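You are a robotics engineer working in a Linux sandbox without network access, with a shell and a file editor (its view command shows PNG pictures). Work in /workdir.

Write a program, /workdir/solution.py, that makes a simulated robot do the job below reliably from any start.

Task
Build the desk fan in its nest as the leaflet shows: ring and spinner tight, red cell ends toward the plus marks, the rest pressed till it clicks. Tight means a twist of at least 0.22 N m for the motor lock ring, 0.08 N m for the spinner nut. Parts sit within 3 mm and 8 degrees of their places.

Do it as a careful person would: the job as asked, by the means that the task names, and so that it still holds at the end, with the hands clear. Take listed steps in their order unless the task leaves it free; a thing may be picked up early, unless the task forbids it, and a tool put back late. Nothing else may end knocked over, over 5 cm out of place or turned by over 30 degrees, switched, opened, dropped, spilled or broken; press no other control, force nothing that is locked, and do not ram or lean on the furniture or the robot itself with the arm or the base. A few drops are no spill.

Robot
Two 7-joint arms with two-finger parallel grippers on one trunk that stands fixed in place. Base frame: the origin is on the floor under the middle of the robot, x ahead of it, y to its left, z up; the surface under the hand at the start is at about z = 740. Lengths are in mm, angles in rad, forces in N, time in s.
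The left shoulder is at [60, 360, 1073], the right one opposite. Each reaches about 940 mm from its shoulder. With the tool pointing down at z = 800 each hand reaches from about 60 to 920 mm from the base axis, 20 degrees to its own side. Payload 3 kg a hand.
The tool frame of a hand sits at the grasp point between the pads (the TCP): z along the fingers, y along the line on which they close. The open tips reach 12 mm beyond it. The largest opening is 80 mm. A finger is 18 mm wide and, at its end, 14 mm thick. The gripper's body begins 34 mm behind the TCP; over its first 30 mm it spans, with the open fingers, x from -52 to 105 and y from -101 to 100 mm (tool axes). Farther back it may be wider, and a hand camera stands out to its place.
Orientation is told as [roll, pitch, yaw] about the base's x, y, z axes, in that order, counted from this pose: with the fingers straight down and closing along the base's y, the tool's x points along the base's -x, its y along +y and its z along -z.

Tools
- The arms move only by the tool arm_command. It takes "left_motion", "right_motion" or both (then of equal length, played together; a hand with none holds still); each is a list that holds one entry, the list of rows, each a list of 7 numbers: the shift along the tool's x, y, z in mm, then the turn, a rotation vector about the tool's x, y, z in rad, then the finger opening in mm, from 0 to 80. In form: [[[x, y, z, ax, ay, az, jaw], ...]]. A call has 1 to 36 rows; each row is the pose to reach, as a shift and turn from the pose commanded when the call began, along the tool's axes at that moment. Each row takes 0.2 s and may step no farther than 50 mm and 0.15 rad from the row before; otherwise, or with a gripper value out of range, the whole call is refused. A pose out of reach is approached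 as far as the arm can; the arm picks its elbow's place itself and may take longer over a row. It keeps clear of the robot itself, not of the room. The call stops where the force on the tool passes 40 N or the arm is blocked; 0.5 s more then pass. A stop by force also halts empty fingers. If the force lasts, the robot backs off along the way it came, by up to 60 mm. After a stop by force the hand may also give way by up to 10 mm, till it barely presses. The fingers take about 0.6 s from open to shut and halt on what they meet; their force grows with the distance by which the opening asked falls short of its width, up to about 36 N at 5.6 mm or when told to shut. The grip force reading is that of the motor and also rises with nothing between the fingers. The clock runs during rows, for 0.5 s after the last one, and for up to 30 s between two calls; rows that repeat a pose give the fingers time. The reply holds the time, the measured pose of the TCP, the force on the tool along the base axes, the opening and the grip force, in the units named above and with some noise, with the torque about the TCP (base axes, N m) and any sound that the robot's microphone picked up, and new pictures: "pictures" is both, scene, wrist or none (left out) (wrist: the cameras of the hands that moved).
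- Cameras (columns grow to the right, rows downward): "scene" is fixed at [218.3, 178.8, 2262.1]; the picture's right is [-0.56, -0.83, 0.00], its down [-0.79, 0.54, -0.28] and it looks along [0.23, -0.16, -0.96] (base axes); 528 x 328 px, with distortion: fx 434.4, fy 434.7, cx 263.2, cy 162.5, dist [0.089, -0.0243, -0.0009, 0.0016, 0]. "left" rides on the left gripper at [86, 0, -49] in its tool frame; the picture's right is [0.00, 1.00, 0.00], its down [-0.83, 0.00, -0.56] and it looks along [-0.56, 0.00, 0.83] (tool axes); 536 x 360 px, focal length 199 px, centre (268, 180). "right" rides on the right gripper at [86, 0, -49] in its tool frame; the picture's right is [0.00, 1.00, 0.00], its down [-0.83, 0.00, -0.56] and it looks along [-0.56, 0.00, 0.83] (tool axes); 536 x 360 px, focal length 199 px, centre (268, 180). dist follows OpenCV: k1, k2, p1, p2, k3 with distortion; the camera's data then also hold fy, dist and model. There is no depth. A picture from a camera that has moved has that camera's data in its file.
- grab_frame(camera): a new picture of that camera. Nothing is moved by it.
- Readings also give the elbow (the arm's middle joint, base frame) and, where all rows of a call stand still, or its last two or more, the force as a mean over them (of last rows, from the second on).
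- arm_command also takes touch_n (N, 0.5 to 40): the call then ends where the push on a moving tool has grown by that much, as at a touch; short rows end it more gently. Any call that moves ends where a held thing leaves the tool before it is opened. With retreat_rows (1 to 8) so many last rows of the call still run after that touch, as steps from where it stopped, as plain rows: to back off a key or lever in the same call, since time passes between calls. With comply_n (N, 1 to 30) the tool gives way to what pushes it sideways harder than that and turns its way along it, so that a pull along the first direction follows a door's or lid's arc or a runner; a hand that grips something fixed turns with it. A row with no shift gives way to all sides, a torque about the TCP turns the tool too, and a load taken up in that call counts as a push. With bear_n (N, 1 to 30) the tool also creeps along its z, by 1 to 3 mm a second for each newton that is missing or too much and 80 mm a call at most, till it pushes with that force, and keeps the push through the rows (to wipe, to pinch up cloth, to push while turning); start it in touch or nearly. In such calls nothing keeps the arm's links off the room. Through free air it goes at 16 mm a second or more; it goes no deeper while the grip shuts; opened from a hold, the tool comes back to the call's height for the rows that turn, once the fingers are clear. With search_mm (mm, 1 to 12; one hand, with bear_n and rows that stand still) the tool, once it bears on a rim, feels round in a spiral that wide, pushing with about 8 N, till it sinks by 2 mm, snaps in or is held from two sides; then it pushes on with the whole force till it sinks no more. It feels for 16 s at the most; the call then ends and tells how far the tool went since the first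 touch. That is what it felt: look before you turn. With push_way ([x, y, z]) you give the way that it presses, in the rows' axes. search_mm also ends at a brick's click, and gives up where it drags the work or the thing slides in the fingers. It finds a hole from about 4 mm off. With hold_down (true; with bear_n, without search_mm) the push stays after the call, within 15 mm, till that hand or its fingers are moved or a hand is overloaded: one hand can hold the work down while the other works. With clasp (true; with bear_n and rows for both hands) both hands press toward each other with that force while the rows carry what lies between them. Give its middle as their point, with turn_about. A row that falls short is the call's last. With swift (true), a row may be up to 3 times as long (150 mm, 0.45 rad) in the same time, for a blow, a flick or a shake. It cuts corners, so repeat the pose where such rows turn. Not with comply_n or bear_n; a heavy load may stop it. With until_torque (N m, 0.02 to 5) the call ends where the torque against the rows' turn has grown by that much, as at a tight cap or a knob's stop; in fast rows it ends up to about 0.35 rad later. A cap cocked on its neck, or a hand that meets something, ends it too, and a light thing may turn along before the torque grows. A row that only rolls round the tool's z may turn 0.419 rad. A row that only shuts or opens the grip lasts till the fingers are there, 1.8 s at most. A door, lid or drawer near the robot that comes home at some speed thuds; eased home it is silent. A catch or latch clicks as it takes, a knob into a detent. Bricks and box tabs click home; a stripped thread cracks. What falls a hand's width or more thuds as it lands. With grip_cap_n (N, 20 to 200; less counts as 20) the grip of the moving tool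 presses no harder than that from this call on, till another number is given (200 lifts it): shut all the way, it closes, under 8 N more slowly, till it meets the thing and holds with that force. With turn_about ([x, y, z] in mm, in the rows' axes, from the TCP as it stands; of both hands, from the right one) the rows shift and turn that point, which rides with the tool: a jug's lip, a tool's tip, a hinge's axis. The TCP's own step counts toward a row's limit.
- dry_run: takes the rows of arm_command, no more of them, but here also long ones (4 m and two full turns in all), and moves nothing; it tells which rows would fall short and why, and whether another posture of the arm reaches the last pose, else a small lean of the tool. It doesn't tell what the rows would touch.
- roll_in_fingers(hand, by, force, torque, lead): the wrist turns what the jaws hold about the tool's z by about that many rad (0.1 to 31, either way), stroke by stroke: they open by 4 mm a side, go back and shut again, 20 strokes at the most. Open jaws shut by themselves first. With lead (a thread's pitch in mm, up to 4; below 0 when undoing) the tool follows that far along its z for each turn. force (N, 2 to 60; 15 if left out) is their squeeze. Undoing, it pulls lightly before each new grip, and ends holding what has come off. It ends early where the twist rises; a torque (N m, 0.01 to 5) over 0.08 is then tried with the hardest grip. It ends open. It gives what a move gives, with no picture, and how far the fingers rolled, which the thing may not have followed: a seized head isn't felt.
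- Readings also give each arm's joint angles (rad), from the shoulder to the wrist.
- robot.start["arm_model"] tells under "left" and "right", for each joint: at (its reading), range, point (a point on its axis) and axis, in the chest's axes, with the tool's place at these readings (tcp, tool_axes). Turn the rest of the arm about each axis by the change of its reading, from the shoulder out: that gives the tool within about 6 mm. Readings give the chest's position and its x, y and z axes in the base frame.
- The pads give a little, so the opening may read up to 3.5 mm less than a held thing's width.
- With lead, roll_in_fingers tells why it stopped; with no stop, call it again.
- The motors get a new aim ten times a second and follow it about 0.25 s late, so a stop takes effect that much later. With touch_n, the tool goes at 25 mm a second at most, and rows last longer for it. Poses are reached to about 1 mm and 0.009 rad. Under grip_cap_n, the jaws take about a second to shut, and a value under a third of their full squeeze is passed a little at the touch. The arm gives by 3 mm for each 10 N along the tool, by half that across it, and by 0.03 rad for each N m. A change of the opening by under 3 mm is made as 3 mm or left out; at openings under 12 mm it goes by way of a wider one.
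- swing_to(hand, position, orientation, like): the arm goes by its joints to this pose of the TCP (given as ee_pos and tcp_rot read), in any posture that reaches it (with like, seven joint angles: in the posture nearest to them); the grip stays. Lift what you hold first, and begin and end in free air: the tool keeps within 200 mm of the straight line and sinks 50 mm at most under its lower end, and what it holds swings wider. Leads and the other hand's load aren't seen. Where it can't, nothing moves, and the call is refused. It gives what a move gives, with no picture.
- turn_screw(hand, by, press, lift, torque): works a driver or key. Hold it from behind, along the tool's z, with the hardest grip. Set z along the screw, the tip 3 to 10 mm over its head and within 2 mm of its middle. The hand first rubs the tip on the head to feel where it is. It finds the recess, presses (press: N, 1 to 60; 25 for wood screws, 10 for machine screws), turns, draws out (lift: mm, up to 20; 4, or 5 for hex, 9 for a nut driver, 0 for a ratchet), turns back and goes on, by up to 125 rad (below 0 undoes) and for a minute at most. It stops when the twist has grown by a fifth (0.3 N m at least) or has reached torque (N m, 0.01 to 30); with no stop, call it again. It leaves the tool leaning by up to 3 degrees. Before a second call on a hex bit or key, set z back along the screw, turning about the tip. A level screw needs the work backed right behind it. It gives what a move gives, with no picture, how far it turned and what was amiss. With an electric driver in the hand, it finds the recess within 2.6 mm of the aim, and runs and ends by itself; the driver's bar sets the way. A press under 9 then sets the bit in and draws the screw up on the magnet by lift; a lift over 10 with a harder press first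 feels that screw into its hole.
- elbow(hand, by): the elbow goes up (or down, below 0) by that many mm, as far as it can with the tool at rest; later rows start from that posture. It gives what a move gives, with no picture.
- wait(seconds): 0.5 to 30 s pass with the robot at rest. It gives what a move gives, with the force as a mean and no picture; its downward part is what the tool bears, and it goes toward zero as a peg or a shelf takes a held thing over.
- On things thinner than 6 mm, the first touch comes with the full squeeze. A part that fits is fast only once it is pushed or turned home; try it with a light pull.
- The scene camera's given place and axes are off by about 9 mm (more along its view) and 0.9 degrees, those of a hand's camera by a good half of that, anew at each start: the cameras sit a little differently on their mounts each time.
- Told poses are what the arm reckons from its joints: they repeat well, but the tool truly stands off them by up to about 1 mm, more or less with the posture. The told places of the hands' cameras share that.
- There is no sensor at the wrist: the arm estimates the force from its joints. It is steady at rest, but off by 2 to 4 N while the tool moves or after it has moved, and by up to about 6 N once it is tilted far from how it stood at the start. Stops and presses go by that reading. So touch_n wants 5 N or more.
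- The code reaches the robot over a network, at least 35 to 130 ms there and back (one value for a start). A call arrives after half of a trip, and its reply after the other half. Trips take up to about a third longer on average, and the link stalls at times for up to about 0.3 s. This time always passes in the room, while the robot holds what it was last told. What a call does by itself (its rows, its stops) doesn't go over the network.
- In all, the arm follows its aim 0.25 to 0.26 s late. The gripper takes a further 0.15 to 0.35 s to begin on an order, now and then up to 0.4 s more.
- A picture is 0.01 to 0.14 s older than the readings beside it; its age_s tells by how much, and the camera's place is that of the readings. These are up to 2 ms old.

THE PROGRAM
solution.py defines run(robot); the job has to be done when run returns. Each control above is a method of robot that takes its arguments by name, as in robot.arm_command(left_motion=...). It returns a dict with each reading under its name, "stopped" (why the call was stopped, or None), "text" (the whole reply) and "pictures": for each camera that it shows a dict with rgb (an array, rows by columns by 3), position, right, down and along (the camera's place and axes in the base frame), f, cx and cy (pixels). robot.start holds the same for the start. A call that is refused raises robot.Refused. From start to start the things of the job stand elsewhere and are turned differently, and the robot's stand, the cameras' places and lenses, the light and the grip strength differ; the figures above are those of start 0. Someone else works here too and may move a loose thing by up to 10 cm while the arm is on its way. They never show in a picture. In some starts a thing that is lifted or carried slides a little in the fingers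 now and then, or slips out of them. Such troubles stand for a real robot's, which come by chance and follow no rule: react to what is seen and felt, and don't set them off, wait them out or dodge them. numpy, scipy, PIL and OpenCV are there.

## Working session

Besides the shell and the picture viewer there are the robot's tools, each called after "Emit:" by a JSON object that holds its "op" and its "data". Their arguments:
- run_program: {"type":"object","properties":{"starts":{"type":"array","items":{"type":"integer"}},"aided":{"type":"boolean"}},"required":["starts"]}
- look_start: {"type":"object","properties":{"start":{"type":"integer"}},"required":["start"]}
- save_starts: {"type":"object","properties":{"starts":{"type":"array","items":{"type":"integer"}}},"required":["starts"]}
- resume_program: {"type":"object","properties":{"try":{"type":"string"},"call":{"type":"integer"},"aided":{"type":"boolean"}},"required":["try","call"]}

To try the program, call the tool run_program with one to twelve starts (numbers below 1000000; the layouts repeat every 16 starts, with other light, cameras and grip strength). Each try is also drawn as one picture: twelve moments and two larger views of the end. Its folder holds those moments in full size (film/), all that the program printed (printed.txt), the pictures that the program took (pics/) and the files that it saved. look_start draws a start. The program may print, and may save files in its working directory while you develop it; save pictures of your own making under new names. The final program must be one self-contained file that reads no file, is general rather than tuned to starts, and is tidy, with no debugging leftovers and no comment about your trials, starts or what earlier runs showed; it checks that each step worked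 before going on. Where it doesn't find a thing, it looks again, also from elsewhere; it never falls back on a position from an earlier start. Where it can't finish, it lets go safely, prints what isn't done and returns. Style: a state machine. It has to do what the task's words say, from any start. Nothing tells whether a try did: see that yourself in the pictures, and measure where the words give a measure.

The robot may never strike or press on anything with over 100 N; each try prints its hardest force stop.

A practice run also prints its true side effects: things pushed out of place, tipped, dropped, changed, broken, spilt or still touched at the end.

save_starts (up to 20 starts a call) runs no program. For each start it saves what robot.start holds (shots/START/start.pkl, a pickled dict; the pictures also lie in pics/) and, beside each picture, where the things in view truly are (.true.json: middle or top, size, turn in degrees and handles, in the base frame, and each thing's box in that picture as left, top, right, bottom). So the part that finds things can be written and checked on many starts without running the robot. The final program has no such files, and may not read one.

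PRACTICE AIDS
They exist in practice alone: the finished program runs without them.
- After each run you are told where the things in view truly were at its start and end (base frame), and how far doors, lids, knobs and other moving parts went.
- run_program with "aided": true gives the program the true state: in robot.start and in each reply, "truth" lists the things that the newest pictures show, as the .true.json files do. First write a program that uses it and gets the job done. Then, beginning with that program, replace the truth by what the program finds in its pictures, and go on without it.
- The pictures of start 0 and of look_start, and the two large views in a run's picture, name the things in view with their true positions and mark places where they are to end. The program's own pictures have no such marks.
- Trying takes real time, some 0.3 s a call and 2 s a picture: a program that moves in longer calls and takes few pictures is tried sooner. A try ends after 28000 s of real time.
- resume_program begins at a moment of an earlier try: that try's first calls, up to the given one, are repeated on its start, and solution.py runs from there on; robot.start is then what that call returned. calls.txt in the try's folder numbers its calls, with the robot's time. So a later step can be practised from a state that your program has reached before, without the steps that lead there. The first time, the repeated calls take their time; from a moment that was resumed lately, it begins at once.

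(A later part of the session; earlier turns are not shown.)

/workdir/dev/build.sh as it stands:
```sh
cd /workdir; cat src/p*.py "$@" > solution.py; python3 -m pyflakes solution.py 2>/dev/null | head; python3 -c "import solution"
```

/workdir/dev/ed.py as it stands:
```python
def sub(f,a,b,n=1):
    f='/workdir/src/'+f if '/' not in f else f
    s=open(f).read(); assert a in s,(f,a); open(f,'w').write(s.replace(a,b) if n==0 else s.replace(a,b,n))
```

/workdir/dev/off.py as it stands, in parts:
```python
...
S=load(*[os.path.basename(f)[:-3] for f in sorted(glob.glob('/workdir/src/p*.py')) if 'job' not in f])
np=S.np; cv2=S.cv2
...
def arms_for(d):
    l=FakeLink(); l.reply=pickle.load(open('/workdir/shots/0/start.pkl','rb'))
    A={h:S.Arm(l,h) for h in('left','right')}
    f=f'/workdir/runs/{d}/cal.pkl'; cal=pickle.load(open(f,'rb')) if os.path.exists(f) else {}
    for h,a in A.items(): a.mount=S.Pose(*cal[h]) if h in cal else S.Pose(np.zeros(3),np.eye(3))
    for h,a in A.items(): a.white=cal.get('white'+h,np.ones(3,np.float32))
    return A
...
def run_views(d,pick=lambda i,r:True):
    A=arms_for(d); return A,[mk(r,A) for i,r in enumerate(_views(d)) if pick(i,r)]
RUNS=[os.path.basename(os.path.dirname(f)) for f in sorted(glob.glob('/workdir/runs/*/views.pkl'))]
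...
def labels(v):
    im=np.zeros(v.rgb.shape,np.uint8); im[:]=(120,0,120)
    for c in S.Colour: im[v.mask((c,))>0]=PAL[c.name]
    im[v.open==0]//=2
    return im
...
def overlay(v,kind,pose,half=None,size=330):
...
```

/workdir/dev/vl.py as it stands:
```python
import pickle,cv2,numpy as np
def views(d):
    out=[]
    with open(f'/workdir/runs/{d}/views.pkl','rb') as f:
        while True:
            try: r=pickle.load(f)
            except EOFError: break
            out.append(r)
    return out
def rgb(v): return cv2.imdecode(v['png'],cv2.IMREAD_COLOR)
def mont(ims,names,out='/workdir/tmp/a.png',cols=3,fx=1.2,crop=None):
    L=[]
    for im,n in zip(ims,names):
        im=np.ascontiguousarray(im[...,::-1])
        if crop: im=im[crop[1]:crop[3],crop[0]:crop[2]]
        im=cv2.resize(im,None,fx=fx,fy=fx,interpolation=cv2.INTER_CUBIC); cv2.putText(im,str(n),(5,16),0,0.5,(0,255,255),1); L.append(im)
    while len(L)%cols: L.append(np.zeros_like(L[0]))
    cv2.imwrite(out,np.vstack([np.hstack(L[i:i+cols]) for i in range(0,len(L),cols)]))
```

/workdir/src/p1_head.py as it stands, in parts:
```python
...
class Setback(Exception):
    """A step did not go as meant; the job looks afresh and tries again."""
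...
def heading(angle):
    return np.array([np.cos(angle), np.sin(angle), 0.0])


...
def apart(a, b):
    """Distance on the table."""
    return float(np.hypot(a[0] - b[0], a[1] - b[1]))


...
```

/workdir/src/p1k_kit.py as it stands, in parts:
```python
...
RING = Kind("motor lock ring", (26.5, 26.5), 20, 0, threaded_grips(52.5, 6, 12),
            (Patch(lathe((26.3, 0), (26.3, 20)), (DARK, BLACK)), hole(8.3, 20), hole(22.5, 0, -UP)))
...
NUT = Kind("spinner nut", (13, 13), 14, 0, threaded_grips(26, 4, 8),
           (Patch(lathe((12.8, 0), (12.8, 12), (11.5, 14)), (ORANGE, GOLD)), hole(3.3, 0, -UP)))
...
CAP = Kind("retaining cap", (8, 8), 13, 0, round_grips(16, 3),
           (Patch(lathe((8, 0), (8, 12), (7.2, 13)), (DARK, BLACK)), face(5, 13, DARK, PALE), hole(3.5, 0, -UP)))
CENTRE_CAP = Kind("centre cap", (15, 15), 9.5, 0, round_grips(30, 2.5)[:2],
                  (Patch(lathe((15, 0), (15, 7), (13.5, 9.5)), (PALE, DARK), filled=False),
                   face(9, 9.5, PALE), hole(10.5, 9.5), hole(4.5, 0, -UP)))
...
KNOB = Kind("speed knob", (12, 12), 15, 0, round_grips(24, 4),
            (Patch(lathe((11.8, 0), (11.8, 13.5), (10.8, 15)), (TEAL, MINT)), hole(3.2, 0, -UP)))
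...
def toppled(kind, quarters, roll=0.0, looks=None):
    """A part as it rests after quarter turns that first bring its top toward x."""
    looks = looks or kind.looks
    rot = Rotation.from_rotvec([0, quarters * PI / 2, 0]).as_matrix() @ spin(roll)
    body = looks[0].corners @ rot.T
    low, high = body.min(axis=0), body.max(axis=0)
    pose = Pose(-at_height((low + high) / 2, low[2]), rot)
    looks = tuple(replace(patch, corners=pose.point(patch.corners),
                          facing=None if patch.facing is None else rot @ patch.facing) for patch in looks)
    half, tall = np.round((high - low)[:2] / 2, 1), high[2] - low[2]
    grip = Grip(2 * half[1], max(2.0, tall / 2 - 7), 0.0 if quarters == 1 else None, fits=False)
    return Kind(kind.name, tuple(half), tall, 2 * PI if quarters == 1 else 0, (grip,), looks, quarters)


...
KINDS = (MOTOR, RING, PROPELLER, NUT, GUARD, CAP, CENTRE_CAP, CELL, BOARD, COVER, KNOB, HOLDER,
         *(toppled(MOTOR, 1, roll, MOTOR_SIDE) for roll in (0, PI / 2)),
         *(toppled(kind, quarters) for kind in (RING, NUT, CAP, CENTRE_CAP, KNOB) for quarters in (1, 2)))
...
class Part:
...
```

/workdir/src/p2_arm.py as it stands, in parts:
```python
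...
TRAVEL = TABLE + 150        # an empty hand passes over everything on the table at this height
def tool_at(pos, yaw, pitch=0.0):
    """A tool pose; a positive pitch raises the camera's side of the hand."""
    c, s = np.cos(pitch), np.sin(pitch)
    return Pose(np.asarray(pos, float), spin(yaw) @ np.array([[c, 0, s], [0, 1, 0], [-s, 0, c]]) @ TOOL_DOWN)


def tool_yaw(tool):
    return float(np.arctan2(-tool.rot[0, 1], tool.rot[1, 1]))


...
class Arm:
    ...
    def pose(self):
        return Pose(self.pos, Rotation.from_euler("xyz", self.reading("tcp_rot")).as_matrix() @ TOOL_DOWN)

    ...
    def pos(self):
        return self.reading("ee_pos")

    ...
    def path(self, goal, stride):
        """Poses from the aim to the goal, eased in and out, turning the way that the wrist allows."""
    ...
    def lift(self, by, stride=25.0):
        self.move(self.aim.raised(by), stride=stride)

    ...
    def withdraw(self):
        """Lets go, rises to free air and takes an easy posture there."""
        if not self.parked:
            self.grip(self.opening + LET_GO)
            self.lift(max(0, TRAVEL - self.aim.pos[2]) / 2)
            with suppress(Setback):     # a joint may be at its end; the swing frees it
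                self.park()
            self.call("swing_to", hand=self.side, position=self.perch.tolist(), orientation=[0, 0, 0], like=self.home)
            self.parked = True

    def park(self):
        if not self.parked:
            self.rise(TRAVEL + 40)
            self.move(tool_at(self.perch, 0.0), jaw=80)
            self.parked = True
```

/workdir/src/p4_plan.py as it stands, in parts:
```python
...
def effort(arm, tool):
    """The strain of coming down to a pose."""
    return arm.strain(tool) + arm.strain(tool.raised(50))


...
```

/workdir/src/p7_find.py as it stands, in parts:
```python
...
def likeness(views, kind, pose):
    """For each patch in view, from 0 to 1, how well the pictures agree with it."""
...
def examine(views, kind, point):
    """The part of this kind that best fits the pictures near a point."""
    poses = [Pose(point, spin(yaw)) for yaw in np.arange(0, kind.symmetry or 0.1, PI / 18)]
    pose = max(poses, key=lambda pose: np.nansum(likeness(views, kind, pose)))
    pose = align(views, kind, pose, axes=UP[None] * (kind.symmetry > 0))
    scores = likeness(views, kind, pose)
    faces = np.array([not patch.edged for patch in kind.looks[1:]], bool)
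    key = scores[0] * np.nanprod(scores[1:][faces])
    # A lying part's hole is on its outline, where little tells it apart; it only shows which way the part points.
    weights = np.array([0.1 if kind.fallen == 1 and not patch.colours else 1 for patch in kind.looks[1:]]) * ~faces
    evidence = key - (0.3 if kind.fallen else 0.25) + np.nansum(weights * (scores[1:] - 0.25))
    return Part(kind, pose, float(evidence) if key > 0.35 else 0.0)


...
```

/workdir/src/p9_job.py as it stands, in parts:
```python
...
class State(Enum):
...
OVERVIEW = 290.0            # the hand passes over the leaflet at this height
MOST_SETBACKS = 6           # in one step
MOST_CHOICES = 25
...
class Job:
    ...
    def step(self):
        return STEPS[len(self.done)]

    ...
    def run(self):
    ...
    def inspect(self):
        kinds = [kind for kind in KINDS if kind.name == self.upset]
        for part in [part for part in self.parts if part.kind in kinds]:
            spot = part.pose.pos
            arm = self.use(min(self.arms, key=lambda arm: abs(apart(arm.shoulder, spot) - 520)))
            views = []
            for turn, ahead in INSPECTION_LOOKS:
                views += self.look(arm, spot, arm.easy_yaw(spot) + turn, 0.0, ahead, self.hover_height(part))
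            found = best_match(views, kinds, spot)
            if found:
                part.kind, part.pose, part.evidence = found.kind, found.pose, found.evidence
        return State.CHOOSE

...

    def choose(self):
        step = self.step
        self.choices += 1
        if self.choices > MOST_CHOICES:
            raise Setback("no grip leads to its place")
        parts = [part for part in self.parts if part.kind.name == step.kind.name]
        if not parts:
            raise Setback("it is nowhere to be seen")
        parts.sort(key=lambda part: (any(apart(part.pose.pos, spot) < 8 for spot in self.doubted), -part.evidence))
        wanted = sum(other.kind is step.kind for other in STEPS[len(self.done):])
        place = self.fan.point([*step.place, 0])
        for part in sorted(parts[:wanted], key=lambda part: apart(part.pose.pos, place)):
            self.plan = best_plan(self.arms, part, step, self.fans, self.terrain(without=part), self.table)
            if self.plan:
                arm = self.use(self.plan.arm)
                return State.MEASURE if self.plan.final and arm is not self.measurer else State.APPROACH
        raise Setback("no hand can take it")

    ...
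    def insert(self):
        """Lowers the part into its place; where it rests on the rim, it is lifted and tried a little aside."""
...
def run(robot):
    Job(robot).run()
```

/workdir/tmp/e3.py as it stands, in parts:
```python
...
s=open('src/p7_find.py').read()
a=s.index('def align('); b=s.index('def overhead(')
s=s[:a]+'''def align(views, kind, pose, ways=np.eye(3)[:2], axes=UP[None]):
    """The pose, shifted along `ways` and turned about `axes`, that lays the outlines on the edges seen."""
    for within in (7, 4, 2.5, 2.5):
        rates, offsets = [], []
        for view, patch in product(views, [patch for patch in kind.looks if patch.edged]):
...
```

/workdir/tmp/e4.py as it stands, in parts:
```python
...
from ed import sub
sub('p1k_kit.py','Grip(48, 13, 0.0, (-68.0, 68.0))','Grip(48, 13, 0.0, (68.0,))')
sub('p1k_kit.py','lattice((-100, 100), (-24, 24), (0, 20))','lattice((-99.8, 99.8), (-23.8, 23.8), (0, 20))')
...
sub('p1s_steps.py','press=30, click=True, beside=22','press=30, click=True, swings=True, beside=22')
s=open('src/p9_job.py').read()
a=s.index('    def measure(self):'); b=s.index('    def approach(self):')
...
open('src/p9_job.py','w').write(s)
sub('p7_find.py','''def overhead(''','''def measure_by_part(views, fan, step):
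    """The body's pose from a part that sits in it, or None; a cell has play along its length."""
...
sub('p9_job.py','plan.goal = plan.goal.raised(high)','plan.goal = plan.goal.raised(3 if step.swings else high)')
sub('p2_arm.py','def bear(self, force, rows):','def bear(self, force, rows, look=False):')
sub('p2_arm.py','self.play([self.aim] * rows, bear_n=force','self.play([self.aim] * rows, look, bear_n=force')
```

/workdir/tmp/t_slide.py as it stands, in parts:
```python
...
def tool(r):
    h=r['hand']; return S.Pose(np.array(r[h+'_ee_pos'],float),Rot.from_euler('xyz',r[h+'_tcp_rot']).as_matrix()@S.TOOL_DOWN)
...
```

Emit:
{"op": "run_program", "data": {"starts": [4,5,6,7], "aided": true}}

```text
start 4: the program ran to its end; ended at 818 s after 348 calls; force stops 0; side effects: none; picture: runs/022_start4/film.png
truly, at the start (base frame, mm): fan motor middle [465.0, -244.0, 769.0], turned 104.0 degrees; fan propeller middle [655.0, -250.0, 750.0], turned -90.0 degrees; front guard middle [566.0, 212.0, 763.0], turned -82.0 degrees; speed board middle [778.0, -325.0, 756.0], turned 37.0 degrees; motor lock ring middle [592.0, -461.0, 750.0], turned -83.0 degrees; spinner nut middle [378.0, -336.0, 747.0], turned 53.0 degrees; centre cap middle [439.0, 225.0, 745.0], turned -46.0 degrees; retaining cap middle [350.0, 38.0, 746.0], turned 111.0 degrees; retaining cap middle [389.0, -167.0, 746.0], turned -139.0 degrees; retaining cap middle [357.0, 92.0, 746.0], turned 72.0 degrees; retaining cap middle [685.0, 326.0, 746.0], turned 17.0 degrees; battery cell middle [746.0, -164.0, 749.0], turned -97.0 degrees; battery cell middle [426.0, -464.0, 749.0], turned -115.0 degrees; foot cover middle [505.0, 411.0, 750.0], turned 155.0 degrees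; speed knob middle [352.0, 149.0, 748.0], turned 42.0 degrees; desk fan cell holder middle [515.0, -365.0, 745.0], turned -90.0 degrees
truly, at the end (base frame, mm): fan motor middle [486.0, -256.0, 754.0], turned -29.0 degrees; fan propeller middle [655.0, -250.0, 750.0], turned -90.0 degrees; front guard middle [566.0, 212.0, 763.0], turned -82.0 degrees; speed board middle [778.0, -325.0, 756.0], turned 37.0 degrees; motor lock ring middle [592.0, -461.0, 750.0], turned -83.0 degrees; spinner nut middle [380.0, -350.0, 753.0], turned 4.0 degrees; centre cap middle [446.0, 231.0, 755.0], turned -44.0 degrees; retaining cap middle [350.0, 38.0, 746.0], turned 111.0 degrees; retaining cap middle [433.0, -155.0, 746.0], turned -136.0 degrees; retaining cap middle [367.0, 104.0, 748.0], turned 135.0 degrees; retaining cap middle [688.0, 341.0, 748.0], turned -6.0 degrees; battery cell middle [746.0, -164.0, 749.0], turned -97.0 degrees; battery cell middle [426.0, -464.0, 749.0], turned -115.0 degrees; foot cover middle [505.0, 411.0, 750.0], turned 155.0 degrees; speed knob middle [352.0, 149.0, 748.0], turned 42.0 degrees; desk fan cell holder middle [515.0, -365.0, 745.0], turned -90.0 degrees
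[(' motor', 1, 499, -266, 1.2), (' motor', 1, 1016, -397, 0.76), (' motor', 1, 1015, 539, 0.72), (' motor', 1, 826, -636, 0.39), (' motor', 1, 816, -119, 0.28)]
[('k ring', 0, 593, -459, 1.15)]
[('er nut', 1, 380, -349, 0.74)]
[('ng cap', 0, 351, 38, 0.65), ('ng cap', 0, 368, 104, 0.53), ('ng cap', 0, 434, -154, 0.57), ('ng cap', 0, 688, 342, 0.56)]
[('re cap', 2, 448, 231, 0.34)]
[('d knob', 0, 352, 149, 0.56)]
clock 817.6 calls 348

start 5: the program ran to its end; ended at 840 s after 371 calls; force stops 0; side effects: none; picture: runs/022_start5/film.png
truly, at the start (base frame, mm): fan motor middle [515.0, 29.0, 769.0], turned -4.0 degrees; fan propeller middle [801.0, -154.0, 750.0], turned 125.0 degrees; front guard middle [836.0, 306.0, 763.0], turned -85.0 degrees; speed board middle [820.0, -291.0, 756.0], turned 60.0 degrees; motor lock ring middle [673.0, -139.0, 750.0], turned -178.0 degrees; spinner nut middle [544.0, -278.0, 747.0], turned 86.0 degrees; centre cap middle [683.0, 542.0, 745.0], turned 8.0 degrees; retaining cap middle [639.0, 229.0, 746.0], turned -26.0 degrees; retaining cap middle [604.0, 390.0, 746.0], turned 151.0 degrees; retaining cap middle [542.0, 370.0, 746.0], turned 46.0 degrees; retaining cap middle [507.0, 235.0, 746.0], turned 8.0 degrees; battery cell middle [545.0, -201.0, 749.0], turned -72.0 degrees; battery cell middle [745.0, -396.0, 749.0], turned 112.0 degrees; foot cover middle [687.0, 446.0, 750.0], turned 3.0 degrees; speed knob middle [681.0, 327.0, 748.0], turned -133.0 degrees; desk fan cell holder middle [665.0, -265.0, 745.0], turned -90.0 degrees
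truly, at the end (base frame, mm): fan propeller middle [801.0, -154.0, 750.0], turned 125.0 degrees; front guard middle [836.0, 306.0, 763.0], turned -85.0 degrees; motor lock ring middle [658.0, -112.0, 750.0], turned -126.0 degrees; spinner nut middle [563.0, -280.0, 747.0], turned 96.0 degrees; centre cap middle [683.0, 525.0, 745.0], turned -7.0 degrees; retaining cap middle [639.0, 229.0, 746.0], turned -26.0 degrees; retaining cap middle [605.0, 406.0, 748.0], turned 178.0 degrees; retaining cap middle [581.0, 369.0, 746.0], turned 46.0 degrees; battery cell middle [545.0, -201.0, 749.0], turned -72.0 degrees; battery cell middle [745.0, -396.0, 749.0], turned 112.0 degrees; foot cover middle [687.0, 446.0, 750.0], turned 3.0 degrees; speed knob middle [698.0, 329.0, 752.0], turned 120.0 degrees
[(' motor', 0, 515, 29, 1.03), (' motor', 1, 978, 258, 0.72), (' motor', 1, 681, 522, 0.59)]
[('k ring', 2, 657, -113, 1.31)]
[('er nut', 2, 562, -281, 1.31)]
[('ng cap', 0, 639, 228, 0.68), ('ng cap', 0, 522, 245, 0.59), ('ng cap', 0, 581, 368, 0.65), ('ng cap', 0, 604, 406, 0.16)]
[('re cap', 2, 683, 525, 1.41)]
[('d knob', 1, 697, 329, 0.76)]
clock 840.1 calls 371

start 6: the program ran to its end; ended at 746 s after 320 calls; force stops 0; side effects: none; picture: runs/022_start6/film.png
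truly, at the start (base frame, mm): fan motor middle [426.0, -73.0, 769.0], turned 150.0 degrees; fan propeller middle [619.0, -106.0, 750.0], turned -137.0 degrees; front guard middle [544.0, 352.0, 763.0], turned -85.0 degrees; speed board middle [367.0, -146.0, 756.0], turned -132.0 degrees; motor lock ring middle [567.0, -315.0, 750.0], turned 135.0 degrees; spinner nut middle [311.0, -140.0, 747.0], turned -85.0 degrees; centre cap middle [321.0, 345.0, 745.0], turned -113.0 degrees; retaining cap middle [342.0, -7.0, 746.0], turned -40.0 degrees; retaining cap middle [396.0, 391.0, 746.0], turned 142.0 degrees; retaining cap middle [659.0, 303.0, 746.0], turned 166.0 degrees; retaining cap middle [339.0, 297.0, 746.0], turned -56.0 degrees; battery cell middle [485.0, -109.0, 749.0], turned -77.0 degrees; battery cell middle [378.0, -359.0, 749.0], turned 25.0 degrees; foot cover middle [460.0, 527.0, 750.0], turned -169.0 degrees; speed knob middle [417.0, 290.0, 748.0], turned 58.0 degrees; desk fan cell holder middle [465.0, -215.0, 745.0], turned -90.0 degrees
truly, at the end (base frame, mm): fan motor middle [435.0, -96.0, 754.0], turned -53.0 degrees; fan propeller middle [619.0, -106.0, 750.0], turned -137.0 degrees; front guard middle [544.0, 352.0, 763.0], turned -85.0 degrees; motor lock ring middle [567.0, -315.0, 750.0], turned 135.0 degrees; centre cap middle [321.0, 346.0, 745.0], turned -111.0 degrees; retaining cap middle [396.0, 391.0, 746.0], turned 142.0 degrees; retaining cap middle [659.0, 310.0, 748.0], turned -165.0 degrees; retaining cap middle [355.0, 298.0, 748.0], turned -89.0 degrees; battery cell middle [485.0, -109.0, 749.0], turned -77.0 degrees; foot cover middle [460.0, 527.0, 750.0], turned -169.0 degrees; speed knob middle [417.0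, 290.0, 748.0], turned 58.0 degrees; desk fan body middle [498.0, 130.0, 773.0], turned -90.0 degrees
tip retaining cap it is not where it was seen
tip centre cap the right hand does not get where it should
[(' motor', 1, 446, -108, 1.23), (' motor', 1, 969, 685, 1.08), (' motor', 1, 960, 594, 0.53), (' motor', 1, 959, 645, 0.42), (' motor', 0, 943, 433, 0.38)]
[('k ring', 0, 568, -314, 1.21)]
[('er nut', 1, 326, -146, 0.67)]
[('ng cap', 0, 323, -77, 0.61), ('ng cap', 0, 355, 298, 0.6), ('ng cap', 0, 396, 391, 0.56), ('ng cap', 0, 659, 310, 0.49)]
centre cap the right hand does not get where it should
other exception occurred:

Traceback (most recent call last):
  File "solution.py", line 1719, in run
    after(J)
    ~~~~~^^^
  File "solution.py", line 1733, in after
    except Setback as e: print(kind.name,e); J.recover()
                                             ~~~~~~~~~^^
  File "solution.py", line 1666, in g
    try: r=f(s)
           ~^^^
  File "solution.py", line 1609, in recover
    arm.withdraw()
    ~~~~~~~~~~~~^^
  File "solution.py", line 472, in withdraw
    self.lift(max(0, TRAVEL - self.aim.pos[2]) / 2)
    ~~~~~~~~~^^^^^^^^^^^^^^^^^^^^^^^^^^^^^^^^^^^^^^
  File "solution.py", line 443, in lift
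    self.move(self.aim.raised(by), stride=stride)
    ~~~~~~~~~^^^^^^^^^^^^^^^^^^^^^^^^^^^^^^^^^^^^
  File "solution.py", line 440, in move
    raise Setback(f"the {self.side} hand does not get where it should")
<run_path>.Setback: the right hand does not get where it should

clock 745.8 calls 320

start 7: the program ran to its end; ended at 739 s after 313 calls; force stops 0; side effects: none; picture: runs/022_start7/film.png
truly, at the start (base frame, mm): fan motor middle [462.0, 121.0, 769.0], turned 121.0 degrees; fan propeller middle [702.0, -30.0, 750.0], turned -75.0 degrees; front guard middle [785.0, 408.0, 763.0], turned -68.0 degrees; speed board middle [748.0, -153.0, 756.0], turned -75.0 degrees; motor lock ring middle [867.0, -184.0, 750.0], turned -15.0 degrees; spinner nut middle [730.0, -227.0, 747.0], turned -99.0 degrees; centre cap middle [592.0, 432.0, 745.0], turned 73.0 degrees; retaining cap middle [498.0, 375.0, 746.0], turned 96.0 degrees; retaining cap middle [483.0, 204.0, 746.0], turned -133.0 degrees; retaining cap middle [512.0, 519.0, 746.0], turned -153.0 degrees; retaining cap middle [485.0, 475.0, 746.0], turned 79.0 degrees; battery cell middle [829.0, 61.0, 749.0], turned 32.0 degrees; battery cell middle [504.0, -67.0, 749.0], turned 54.0 degrees; foot cover middle [596.0, 593.0, 750.0], turned -71.0 degrees; speed knob middle [734.0, 559.0, 748.0], turned -134.0 degrees; desk fan cell holder middle [615.0, -165.0, 745.0], turned -90.0 degrees
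truly, at the end (base frame, mm): fan motor middle [462.0, 121.0, 769.0], turned 121.0 degrees; fan propeller middle [702.0, -30.0, 750.0], turned -75.0 degrees; front guard middle [785.0, 408.0, 763.0], turned -68.0 degrees; speed board middle [748.0, -153.0, 756.0], turned -75.0 degrees; motor lock ring middle [867.0, -184.0, 750.0], turned -15.0 degrees; spinner nut middle [737.0, -198.0, 747.0], turned 106.0 degrees; centre cap middle [588.0, 418.0, 745.0], turned -102.0 degrees; retaining cap middle [484.0, 366.0, 748.0], turned 135.0 degrees; retaining cap middle [483.0, 204.0, 746.0], turned -133.0 degrees; retaining cap middle [511.0, 512.0, 746.0], turned -128.0 degrees; retaining cap middle [521.0, 484.0, 746.0], turned 55.0 degrees; battery cell middle [829.0, 61.0, 749.0], turned 32.0 degrees; battery cell middle [504.0, -67.0, 749.0], turned 54.0 degrees; foot cover middle [596.0, 593.0, 750.0], turned -71.0 degrees; speed knob middle [731.0, 534.0, 748.0], turned -62.0 degrees
tip retaining cap the fingers shut to 0 mm, not on the part
tip speed knob the part slipped out of the fingers
no tip motor lock ring
[(' motor', 0, 461, 121, 0.94), (' motor', 1, 1114, -189, 0.69), (' motor', 0, 1088, 577, 0.41), (' motor', 0, 1089, 734, 0.3), (' motor', 1, 923, 75, 0.27)]
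[('k ring', 0, 866, -182, 1.42), ('k ring', 0, 1136, 594, 0.46)]
[('er nut', 2, 737, -196, 1.39)]
[('ng cap', 0, 521, 485, 0.6), ('ng cap', 0, 483, 205, 0.53), ('ng cap', 0, 511, 512, 0.59), ('ng cap', 0, 483, 366, 0.38)]
[('re cap', 2, 587, 419, 1.43), ('re cap', 1, 1113, 446, 0.29)]
[('d knob', 0, 730, 534, 0.6)]
clock 738.5 calls 313
```

```bash
cd /workdir; cat > tmp/t_i.py <<'E'
import sys; sys.path.insert(0,'dev')
from off import *
def cases():
  for d in RUNS:
    if d<'022': continue
    A,V=run_views(d,lambda i,r:r['tag'].startswith('inspect'))
    G=[]
    for v in V:
        c=[t for t in v.truth if t['name'] in('fan motor','motor lock ring','spinner nut','retaining cap','centre cap','speed knob') and (S.apart(t['centre'],v.tool.pos)<20 or S.apart(t['centre'],v.tool.pos-70*S.heading(S.tool_yaw(v.tool)))<6)]
        c=c or [t for t in v.truth if G and t['centre']==G[-1][0]['centre'] and S.apart(t['centre'],v.tool.pos)<130]
        if not c: continue
        t=c[0]
        if G and S.apart(G[-1][0]['centre'],t['centre'])<3: G[-1][1].append(v)
        else: G.append((t,[v]))
    for t,vs in G:
        if len(vs)>=3: yield d,t,vs
if __name__=='__main__':
  for d,t,vs in cases():
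    if sys.argv[1:] and not any(o in t['name'] for o in sys.argv[1:]): continue
    near=np.array([*t['centre'][:2],740.]); ks=[k for k in S.KINDS if k.name==t['name']]
    offs=[np.array([1,-1,0.])] if not('fan' in t['name'] and t['tilt']) else [16*S.heading(a) for a in np.arange(8)*np.pi/4]
    P=[max((S.examine(vs,k,near+o) for o in offs),key=lambda p:p.evidence) for k in ks]
    ok=max(P,key=lambda p:p.evidence).kind.fallen==round(t['tilt']/90)
    print(d[4:],t['name'][-6:],t['tilt'],len(vs),'' if ok else 'WRONG',*[f"| {p.evidence:.2f} {np.round(S.likeness(vs,p.kind,p.pose).astype(float),2).tolist()}" for p in P])
E
python3 tmp/t_i.py
```

```text
start4  motor 90 6  | 0.00 [0.19, 0.0] | 1.20 [0.76, 0.41, 0.32, 0.76] | 0.80 [0.78, 0.27, 0.25, 0.55]
start4 k ring 0 6  | 1.15 [0.65, 1.0, nan] | 0.00 [0.04, 0.84, 0.09] | 0.15 [0.65, nan, 0.05]
start4 er nut 90 3  | 0.00 [0.19, nan] | 0.73 [0.96, 1.0] | 0.00 [0.21, 0.05]
start4 ng cap 0 6  | 0.65 [0.9, 1.0, nan] | 0.16 [0.48, 0.89, 0.54] | 0.20 [0.72, nan, 0.03]
start4 ng cap 90 6 WRONG | 0.53 [0.78, 1.0, nan] | 0.39 [0.81, 0.77, 0.95] | 0.40 [0.75, nan, 0.2]
start4 ng cap 0 6  | 0.57 [0.82, 1.0, nan] | 0.15 [0.45, 0.91, 0.61] | 0.23 [0.71, nan, 0.07]
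start4 ng cap 90 6 WRONG | 0.56 [0.81, 1.0, nan] | 0.33 [0.63, 0.98, 0.34] | 0.46 [0.77, nan, 0.24]
start4 re cap 90 6 WRONG | 0.00 [0.12, 0.38, 0.19, nan] | 0.00 [0.92, 0.23, 0.88, 1.0] | 0.00 [0.12, nan, nan, 0.22]
start4 d knob 0 6  | 0.56 [0.81, nan] | 0.00 [0.29, 0.08] | 0.25 [0.77, 0.03]
start5  motor 0 6  | 1.03 [0.8, 0.73] | 0.19 [0.76, 0.41, 0.02, 0.04] | 0.22 [0.79, 0.32, 0.03, 0.13]
start5 re cap 180 6  | -0.01 [0.81, 0.57, 0.03, nan] | 0.00 [0.14, 0.59, 0.27, 1.0] | 1.45 [1.0, nan, nan, 1.0]
start5 k ring 180 6  | 0.63 [0.89, 0.24, nan] | 0.00 [0.08, 0.25, 0.59] | 1.30 [0.86, nan, 0.98]
start5 er nut 180 6  | 0.65 [0.9, nan] | 0.00 [0.26, 0.04] | 1.31 [0.86, 1.0]
start5 ng cap 0 6  | 0.68 [0.93, 1.0, nan] | 0.00 [0.55, 0.59, 0.51] | 0.36 [0.87, nan, 0.05]
start5 ng cap 90 6 WRONG | 0.59 [0.84, 1.0, nan] | 0.56 [0.81, 1.0, 0.82] | 0.58 [0.87, nan, 0.26]
start5 ng cap 0 6  | 0.65 [0.9, 1.0, nan] | 0.00 [0.5, 0.68, 0.53] | 0.32 [0.83, nan, 0.04]
start5 ng cap 90 6 WRONG | 0.15 [0.4, 1.0, nan] | 0.00 [0.31, 0.87, 0.4] | 0.08 [0.38, nan, 0.25]
start5 re cap 180 6  | -0.01 [0.81, 0.57, 0.03, nan] | 0.00 [0.14, 0.64, 0.25, 0.6] | 1.41 [0.96, nan, nan, 1.0]
start5 d knob 90 6  | 0.00 [0.26, nan] | 0.76 [0.98, 0.98] | 0.00 [0.33, 0.21]
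start6  motor 90 6  | 0.00 [0.15, 0.0] | 1.22 [0.77, 0.42, 0.29, 0.8] | 1.08 [0.82, 0.3, 0.38, 0.63]
start6 k ring 0 6  | 1.21 [0.71, 1.0, nan] | 0.00 [0.07, 1.0, 0.09] | 0.21 [0.72, nan, 0.04]
start6 er nut 90 6  | 0.00 [0.21, nan] | 0.67 [0.9, 1.0] | 0.00 [0.29, 0.2]
start6 ng cap 0 3  | 0.70 [0.95, 1.0, nan] | 0.00 [0.49, 0.59, 0.3] | 0.32 [0.81, nan, 0.06]
start6 ng cap 90 6 WRONG | 0.60 [0.85, 1.0, nan] | 0.50 [0.83, 0.87, 0.98] | 0.48 [0.82, nan, 0.21]
start6 ng cap 0 6  | 0.56 [0.81, 1.0, nan] | 0.00 [0.44, 0.78, 0.7] | 0.21 [0.69, nan, 0.07]
start6 ng cap 90 6 WRONG | 0.49 [0.74, 1.0, nan] | 0.27 [0.58, 0.96, 0.34] | 0.48 [0.75, nan, 0.27]
start6 re cap 0 3  | 1.44 [0.94, 1.0, 1.0, nan] | 0.00 [0.16, 0.97, 0.78, 0.23] | 0.40 [0.92, nan, nan, 0.03]
start7  motor 0 6  | 0.95 [0.82, 0.63] | 0.17 [0.75, 0.32, 0.03, 0.11] | 0.17 [0.76, 0.31, 0.03, 0.12]
start7 er nut 180 6  | 0.49 [0.74, nan] | 0.00 [0.26, 0.05] | 1.39 [0.94, 1.0]
start7 ng cap 0 6  | 0.59 [0.84, 1.0, nan] | 0.00 [0.63, 0.55, 0.52] | 0.45 [0.88, nan, 0.12]
start7 ng cap 0 6  | 0.53 [0.78, 1.0, nan] | 0.10 [0.56, 0.65, 0.69] | 0.39 [0.81, nan, 0.13]
start7 ng cap 0 6  | 0.59 [0.84, 1.0, nan] | 0.12 [0.62, 0.6, 0.69] | 0.52 [0.93, nan, 0.14]
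start7 ng cap 90 6 WRONG | 0.38 [0.63, 1.0, nan] | 0.21 [0.52, 0.93, 0.57] | 0.28 [0.64, nan, 0.19]
start7 re cap 180 6  | 0.07 [0.94, 0.57, 0.03, nan] | 0.00 [0.09, 0.65, 0.28, 0.58] | 1.43 [0.98, nan, nan, 1.0]
start7 d knob 0 6  | 0.60 [0.85, nan] | 0.00 [0.31, 0.09] | 0.23 [0.73, 0.05]
```

```bash
cd /workdir; cat > tmp/t_i2.py <<'E'
import sys; sys.path.insert(0,'tmp')
from t_i import *
ims=[];nm=[];k=0
for d,t,vs in cases():
    if 'retain' not in t['name'] or len(vs)<6: continue
    if t['tilt']==0:
        k+=1
        if k>1: continue
    near=np.array([*t['centre'][:2],740.]); ks=[k for k in S.KINDS if k.name==t['name']]
    p=S.examine(vs,ks[1 if t['tilt'] else 0],near)
    for v in vs[1:5]:
        ims.append(overlay(v,p.kind,p.pose,half=20))
    for v in vs[1:5]:
        v.rgb=labels(v).astype(np.float32); ims.append(overlay(v,p.kind,p.pose,half=20))
    nm+=[d[-1]+' '+str(t['tilt'])]*8
mont(ims,nm,cols=8,fx=0.48)
E
python3 tmp/t_i2.py
```

```text
(no output)
```

View /workdir/tmp/a.png

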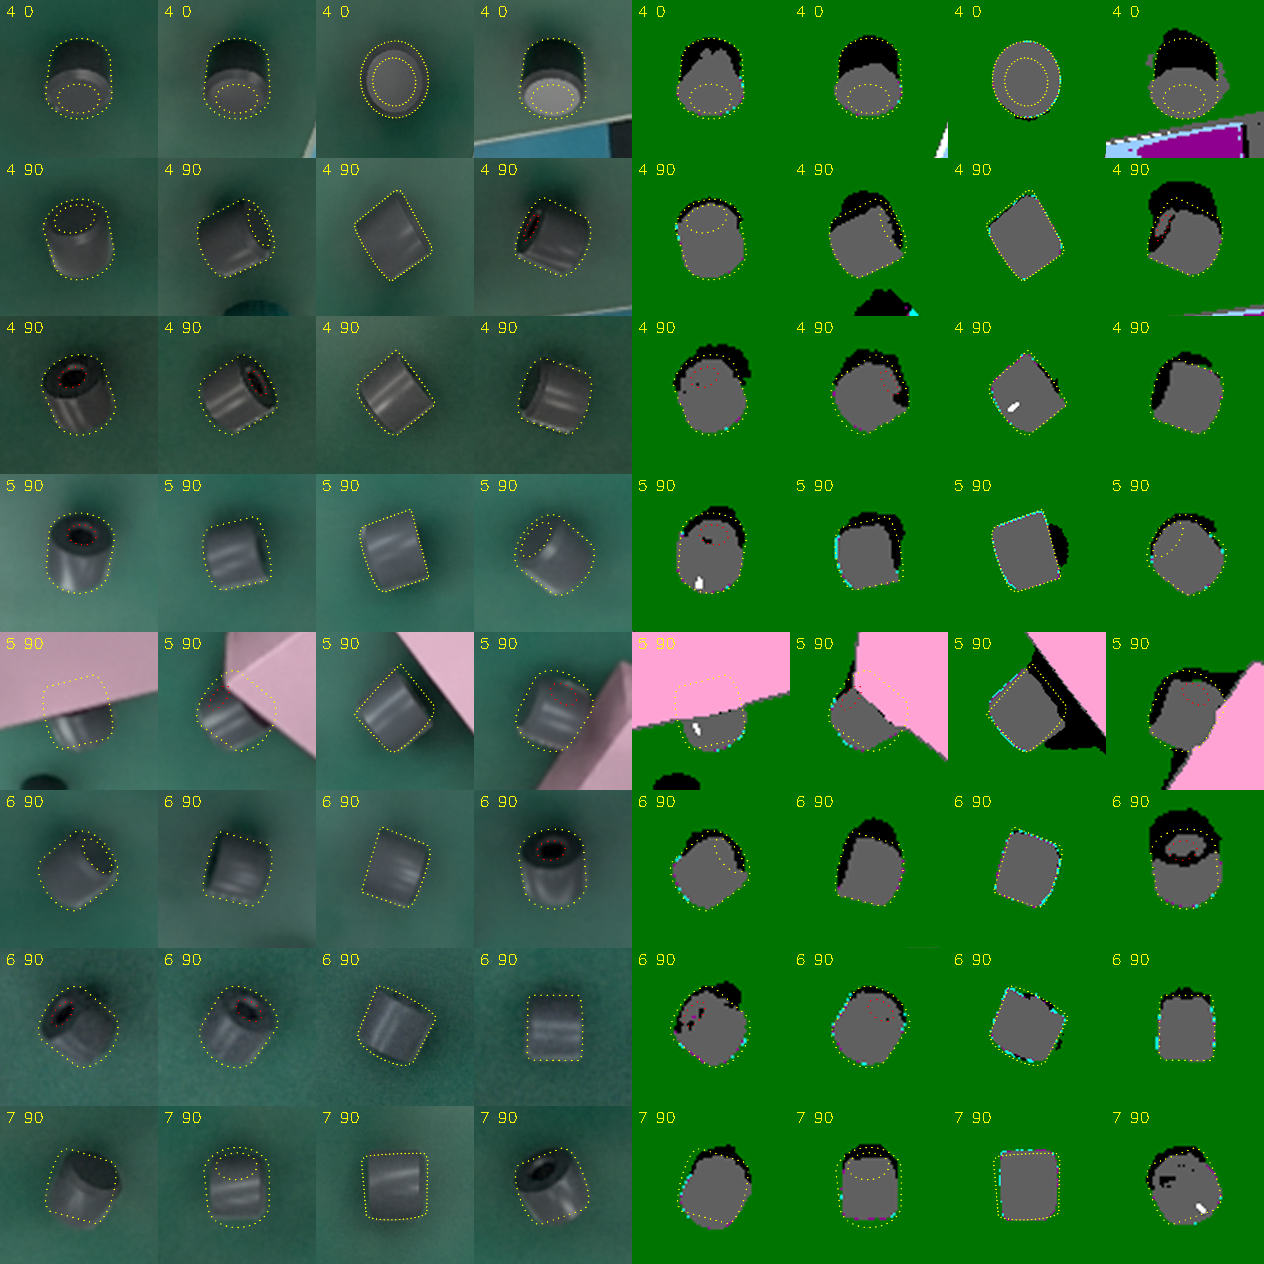

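```bash
cd /workdir; python3 - <<'E'
import sys; sys.path.insert(0,'dev')
from ed import sub
sub('p7_find.py','''    # A lying part's hole is on its outline, where little tells it apart; it only shows which way the part points.
    weights = np.array([0.1 if kind.fallen == 1 and not patch.colours else 1 for patch in kind.looks[1:]]) * ~faces
    evidence = key - (0.3 if kind.fallen else 0.25) + np.nansum(weights * (scores[1:] - 0.25))
    return Part(kind, pose, float(evidence) if key > 0.35 else 0.0)
''','''    # Any shaded side looks half like the hole of a lying part, so only a clear one counts.
    details = [score ** 3 / 2 if kind.fallen == 1 and not patch.colours else score - 0.25
               for patch, score in zip(kind.looks[1:], scores[1:]) if patch.edged]
    return Part(kind, pose, float(key - (0.35 if kind.fallen else 0.25) + np.nansum(details)) if key > 0.35 else 0.0)
''')
sub('p7_find.py','''    faces = np.array([not patch.edged for patch in kind.looks[1:]], bool)
    key = scores[0] * np.nanprod(scores[1:][faces])
''','''    key = scores[0] * np.nanprod([score for patch, score in zip(kind.looks[1:], scores[1:]) if not patch.edged])
''')
sub('p1k_kit.py','''    looks = looks or kind.looks
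''','''    looks = looks or [patch for patch in kind.looks if patch.edged]
''')
sub('/workdir/tmp/t_i.py','''offs=[np.array([1,-1,0.])] if''','''offs=np.array([(0,0,0),(5,0,0),(-5,0,0),(0,5,0),(0,-5,0)])+[1,-1,0] if''')
E
python3 tmp/t_i.py cap
```

```text
start4 ng cap 0 6  | 0.65 [0.9, 1.0, nan] | 0.21 [0.48, 0.54] | 0.15 [0.72, 0.03]
start4 ng cap 90 6  | 0.53 [0.78, 1.0, nan] | 0.89 [0.81, 0.95] | 0.35 [0.75, 0.2]
start4 ng cap 0 6  | 0.57 [0.82, 1.0, nan] | 0.20 [0.43, 0.62] | 0.18 [0.71, 0.07]
start4 ng cap 90 6  | 0.57 [0.82, 1.0, nan] | 0.91 [0.79, 0.98] | 0.41 [0.77, 0.25]
start4 re cap 90 6  | 0.00 [0.12, 0.38, 0.19, nan] | 1.40 [0.92, 0.88, 1.0] | 0.00 [0.12, nan, 0.22]
start5 re cap 180 6  | -0.01 [0.81, 0.57, 0.03, nan] | 0.00 [0.14, 0.27, 1.0] | 1.40 [1.0, nan, 1.0]
start5 ng cap 0 6  | 0.68 [0.93, 1.0, nan] | 0.29 [0.58, 0.49] | 0.31 [0.87, 0.05]
start5 ng cap 90 6  | 0.59 [0.84, 1.0, nan] | 0.74 [0.81, 0.82] | 0.53 [0.87, 0.26]
start5 ng cap 0 6  | 0.65 [0.9, 1.0, nan] | 0.23 [0.51, 0.52] | 0.27 [0.83, 0.04]
start5 ng cap 90 6 WRONG | 0.15 [0.4, 0.99, nan] | 0.01 [0.35, 0.3] | 0.03 [0.38, 0.25]
start5 re cap 180 6  | -0.01 [0.81, 0.57, 0.03, nan] | 0.00 [0.14, 0.25, 0.6] | 1.36 [0.96, nan, 1.0]
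start6 ng cap 0 3  | 0.70 [0.95, 1.0, nan] | 0.42 [0.68, 0.56] | 0.27 [0.81, 0.06]
start6 ng cap 90 6  | 0.60 [0.85, 1.0, nan] | 0.98 [0.83, 1.0] | 0.43 [0.82, 0.21]
start6 ng cap 0 6  | 0.56 [0.81, 1.0, nan] | 0.26 [0.44, 0.69] | 0.16 [0.69, 0.07]
start6 ng cap 90 6  | 0.49 [0.74, 1.0, nan] | 0.85 [0.83, 0.91] | 0.43 [0.75, 0.27]
start6 re cap 0 3  | 1.44 [0.94, 1.0, 1.0, nan] | 0.00 [0.16, 0.78, 0.23] | 0.35 [0.92, nan, 0.03]
start7 ng cap 0 6  | 0.59 [0.84, 1.0, nan] | 0.46 [0.62, 0.73] | 0.40 [0.88, 0.12]
start7 ng cap 0 6  | 0.53 [0.78, 1.0, nan] | 0.39 [0.58, 0.68] | 0.34 [0.81, 0.13]
start7 ng cap 0 6  | 0.59 [0.84, 1.0, nan] | 0.41 [0.68, 0.55] | 0.47 [0.93, 0.14]
start7 ng cap 90 6  | 0.38 [0.63, 1.0, nan] | 0.71 [0.8, 0.81] | 0.23 [0.64, 0.19]
start7 re cap 180 6  | 0.07 [0.94, 0.57, 0.03, nan] | 0.00 [0.09, 0.28, 0.58] | 1.38 [0.98, nan, 1.0]
```

```bash
cd /workdir; python3 - <<'E'
import sys; sys.path.insert(0,'dev')
from ed import sub
sub('p7_find.py','(0.35 if kind.fallen else 0.25)','(0.4 if kind.fallen else 0.25)')
sub('p2_arm.py','''            self.lift(max(0, TRAVEL - self.aim.pos[2]) / 2)
            with suppress(Setback):     # a joint may be at its end; the swing frees it
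                self.park()
''','''            with suppress(Setback):     # a joint may be at its end; the swing frees it
                self.park()
            if self.pos[2] < TRAVEL - 65:
                raise Setback(f"the {self.side} hand does not get clear of the table")
''')
E
grep -n "map_table" -r tmp/*.py dev/*.py | head; cat tmp/t_map.py
```

```text
tmp/t_map.py:7:    parts,clutter,table=S.map_table(V,fan,[],[k for k in S.KINDS if not k.fallen])
dev/tip_look.py:2:    _mt=map_table; keep={}
dev/tip_look.py:5:    globals()['map_table']=mt
import sys; sys.path.insert(0,'dev')
from off import *
ims=[];N=[]
for d in sys.argv[1:] or RUNS:
    A,V=run_views(d,lambda i,r:i<8); t0=time.time()
    cal=pickle.load(open(f'runs/{d}/cal.pkl','rb')); fan=S.Pose(*cal['fanleft'])
    parts,clutter,table=S.map_table(V,fan,[],[k for k in S.KINDS if not k.fallen])
    T=[t for t in {(t['name'],tuple(t['centre'])):t for v in V for t in v.truth}.values() if t['name'] in KIND]
    out=[]; errs=[]; used=set(); ev={}
    for p in parts:
        if p.kind is S.HOLDER and S.apart(p.pose.pos,fan.point([-70,-345,0]))<8: continue
        c=[t for t in T if t['name']==p.kind.name and S.apart(true_pose(t).pos,p.pose.pos)<8]
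        if not c: out.append(f'FALSE {p.kind.name} {np.round(p.pose.pos[:2]-fan.pos[:2])} {p.evidence:.2f}'); continue
        used.add(id(c[0])); errs.append(S.apart(true_pose(c[0]).pos,p.pose.pos)); ev.setdefault(p.kind.name[-6:],[]).append(p.evidence)
        if p.kind.symmetry and abs(S.wrap(p.pose.yaw-true_pose(c[0]).yaw,p.kind.symmetry))>0.1: out.append(f'YAW {p.kind.name} {S.wrap(p.pose.yaw-true_pose(c[0]).yaw,p.kind.symmetry):.2f}')
    out+=[f"MISSED {t['name']} {t['centre']}" for t in T if id(t) not in used]
    print(d,len(T),f'{time.time()-t0:.1f}s maxerr {max(errs):.1f}',' '.join(f'{k}:{min(v):.2f}' for k,v in sorted(ev.items()) if min(v)<0.5),*out,sep=' | ')
    im=np.zeros(S.MAP_SHAPE+(3,),np.uint8); im[table]=(0,70,0)
    for i,t in enumerate(clutter.tops): im[clutter.gaps[...,i]==0]=(min(255,60+t*0.75),0,255-min(255,t*2))
    g=S.Terrain(S.Clutter(),fan,[],parts).gaps(S.GRID[::2,::2].reshape(-1,3)).min(axis=1).reshape(200,340).repeat(2,0).repeat(2,1)
    im[g==0]=(220,220,220); ims.append(im[::-1,::-1]); N.append(d)
    pickle.dump((fan.pos,[(p.kind.name,p.pose.pos,p.pose.yaw) for p in parts],clutter.tops,clutter.gaps.astype(np.float16),table),open(f'tmp/lay_{d.split("start")[1]}.pkl','wb'))
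mont(ims,N,'tmp/a.png',cols=4,fx=0.7)
```

```bash
cd /workdir; python3 - <<'E'
import sys; sys.path.insert(0,'dev')
from ed import sub
sub('p9_job.py','''        kinds = [kind for kind in KINDS if kind.name == self.upset]
        for part in [part for part in self.parts if part.kind in kinds]:
''','''        kinds = [kind for kind in KINDS if kind.name == self.upset]
        for part in self.likely_parts():
''')
sub('p9_job.py','''    def choose(self):
''','''    def likely_parts(self):
        """The things within reach that look like the step's part, the likeliest first."""
        parts = [part for part in self.parts if part.kind.name == self.step.kind.name
                 and any(apart(part.pose.pos, arm.shoulder) < REACH for arm in self.arms)]
        return sorted(parts, key=lambda part: (any(apart(part.pose.pos, spot) < 8 for spot in self.doubted), -part.evidence))

    def choose(self):
''')
sub('p9_job.py','''        parts = [part for part in self.parts if part.kind.name == step.kind.name]
        if not parts:
            raise Setback("it is nowhere to be seen")
        parts.sort(key=lambda part: (any(apart(part.pose.pos, spot) < 8 for spot in self.doubted), -part.evidence))
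''','''        parts = self.likely_parts()
        if not parts:
            raise Setback("it is nowhere to be seen")
''')
sub('p9_job.py','''MOST_SETBACKS = 6 ''','''REACH = 910.0               # from a shoulder, on the table
MOST_SETBACKS = 6 ''')
E
cat > dev/tip_do.py <<'E'
def after(J):
    _acc=Job.accomplish
    def acc(s):
        r=_acc(s)
        if r is State.CHOOSE and s.step.kind in (RING,NUT,CAP,CENTRE_CAP,KNOB) and s.step.kind is not s.done[-1].kind: return State.RECOVER
        return r
    Job.accomplish=acc
    J.locate=lambda: State.RECOVER
    J.run()
E
sh dev/build.sh dev/trace.py dev/tip.py dev/tip_do.py; python3 - <<'E'
import sys; sys.path.insert(0,'/workdir/dev')
from off import *
A=arms_for('none'); a=A['right']
for p in (0,-0.13,-0.24):
    print(p,max(r for r in range(700,1000,5) if S.effort(a,S.tool_at([a.shoulder[0]+r,a.shoulder[1],765],0,p))<np.inf))
E
```

```text
0 785
-0.13 810
-0.24 830
```

Emit:
{"op": "run_program", "data": {"starts": [4,5], "aided": true}}

```text
start 4: the program ran to its end; ended at 2412 s after 1047 calls; force stops 0; side effects: none; picture: runs/023_start4/film.png
truly, at the start (base frame, mm): fan motor middle [465.0, -244.0, 769.0], turned 104.0 degrees; fan propeller middle [655.0, -250.0, 750.0], turned -90.0 degrees; front guard middle [566.0, 212.0, 763.0], turned -82.0 degrees; speed board middle [778.0, -325.0, 756.0], turned 37.0 degrees; motor lock ring middle [592.0, -461.0, 750.0], turned -83.0 degrees; spinner nut middle [378.0, -336.0, 747.0], turned 53.0 degrees; centre cap middle [439.0, 225.0, 745.0], turned -46.0 degrees; retaining cap middle [350.0, 38.0, 746.0], turned 111.0 degrees; retaining cap middle [389.0, -167.0, 746.0], turned -139.0 degrees; retaining cap middle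 [357.0, 92.0, 746.0], turned 72.0 degrees; retaining cap middle [685.0, 326.0, 746.0], turned 17.0 degrees; battery cell middle [746.0, -164.0, 749.0], turned -97.0 degrees; battery cell middle [426.0, -464.0, 749.0], turned -115.0 degrees; foot cover middle [505.0, 411.0, 750.0], turned 155.0 degrees; speed knob middle [352.0, 149.0, 748.0], turned 42.0 degrees; desk fan cell holder middle [515.0, -365.0, 745.0], turned -90.0 degrees
truly, at the end (base frame, mm): fan propeller middle [586.0, -23.0, 788.0], turned -74.0 degrees; front guard middle [585.0, -21.0, 809.0], turned -90.0 degrees; speed board middle [462.0, -20.0, 771.0], turned 90.0 degrees; motor lock ring middle [586.0, -21.0, 766.0], turned -86.0 degrees; spinner nut middle [585.0, -21.0, 806.0], turned 0.0 degrees; centre cap middle [585.0, -21.0, 832.0], turned -69.0 degrees; retaining cap middle [524.0, 41.0, 797.0], turned 128.0 degrees; retaining cap middle [647.0, -82.0, 797.0], turned -94.0 degrees; retaining cap middle [647.0, 41.0, 797.0], turned 94.0 degrees; retaining cap middle [524.0, -82.0, 797.0], turned -36.0 degrees; foot cover middle [462.0, -21.0, 766.0], turned 90.0 degrees; speed knob middle [462.0, -20.0, 784.0], turned 27.0 degrees; desk fan cell holder middle [515.0, -365.0, 745.0], turned -90.0 degrees
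no appr fan motor
The fan is built.
clock 2411.6 calls 1047

start 5: the program ran to its end; ended at 2341 s after 989 calls; force stops 0; side effects: none; picture: runs/023_start5/film.png
truly, at the start (base frame, mm): fan motor middle [515.0, 29.0, 769.0], turned -4.0 degrees; fan propeller middle [801.0, -154.0, 750.0], turned 125.0 degrees; front guard middle [836.0, 306.0, 763.0], turned -85.0 degrees; speed board middle [820.0, -291.0, 756.0], turned 60.0 degrees; motor lock ring middle [673.0, -139.0, 750.0], turned -178.0 degrees; spinner nut middle [544.0, -278.0, 747.0], turned 86.0 degrees; centre cap middle [683.0, 542.0, 745.0], turned 8.0 degrees; retaining cap middle [639.0, 229.0, 746.0], turned -26.0 degrees; retaining cap middle [604.0, 390.0, 746.0], turned 151.0 degrees; retaining cap middle [542.0, 370.0, 746.0], turned 46.0 degrees; retaining cap middle [507.0, 235.0, 746.0], turned 8.0 degrees; battery cell middle [545.0, -201.0, 749.0], turned -72.0 degrees; battery cell middle [745.0, -396.0, 749.0], turned 112.0 degrees; foot cover middle [687.0, 446.0, 750.0], turned 3.0 degrees; speed knob middle [681.0, 327.0, 748.0], turned -133.0 degrees; desk fan cell holder middle [665.0, -265.0, 745.0], turned -90.0 degrees
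truly, at the end (base frame, mm): fan propeller middle [733.0, 80.0, 788.0], turned 140.0 degrees; front guard middle [735.0, 78.0, 809.0], turned -90.0 degrees; motor lock ring middle [735.0, 79.0, 766.0], turned -178.0 degrees; spinner nut middle [735.0, 79.0, 806.0], turned 43.0 degrees; centre cap middle [683.0, 525.0, 745.0], turned -7.0 degrees; retaining cap middle [655.0, 20.0, 752.0], turned 62.0 degrees; retaining cap middle [674.0, 141.0, 797.0], turned -13.0 degrees; retaining cap middle [796.0, 17.0, 797.0], turned -47.0 degrees; battery cell middle [545.0, -201.0, 749.0], turned -72.0 degrees; battery cell middle [745.0, -396.0, 749.0], turned 112.0 degrees; foot cover middle [687.0, 446.0, 750.0], turned 3.0 degrees; speed knob middle [695.0, 331.0, 752.0], turned -60.0 degrees
retaining cap: it is not in its place
retaining cap: it is nowhere to be seen
retaining cap: it is nowhere to be seen
retaining cap: it is nowhere to be seen
retaining cap: it is nowhere to be seen
Not done: retaining cap, centre cap, battery cell, battery cell, speed board, foot cover, speed knob
clock 2341.1 calls 989
```

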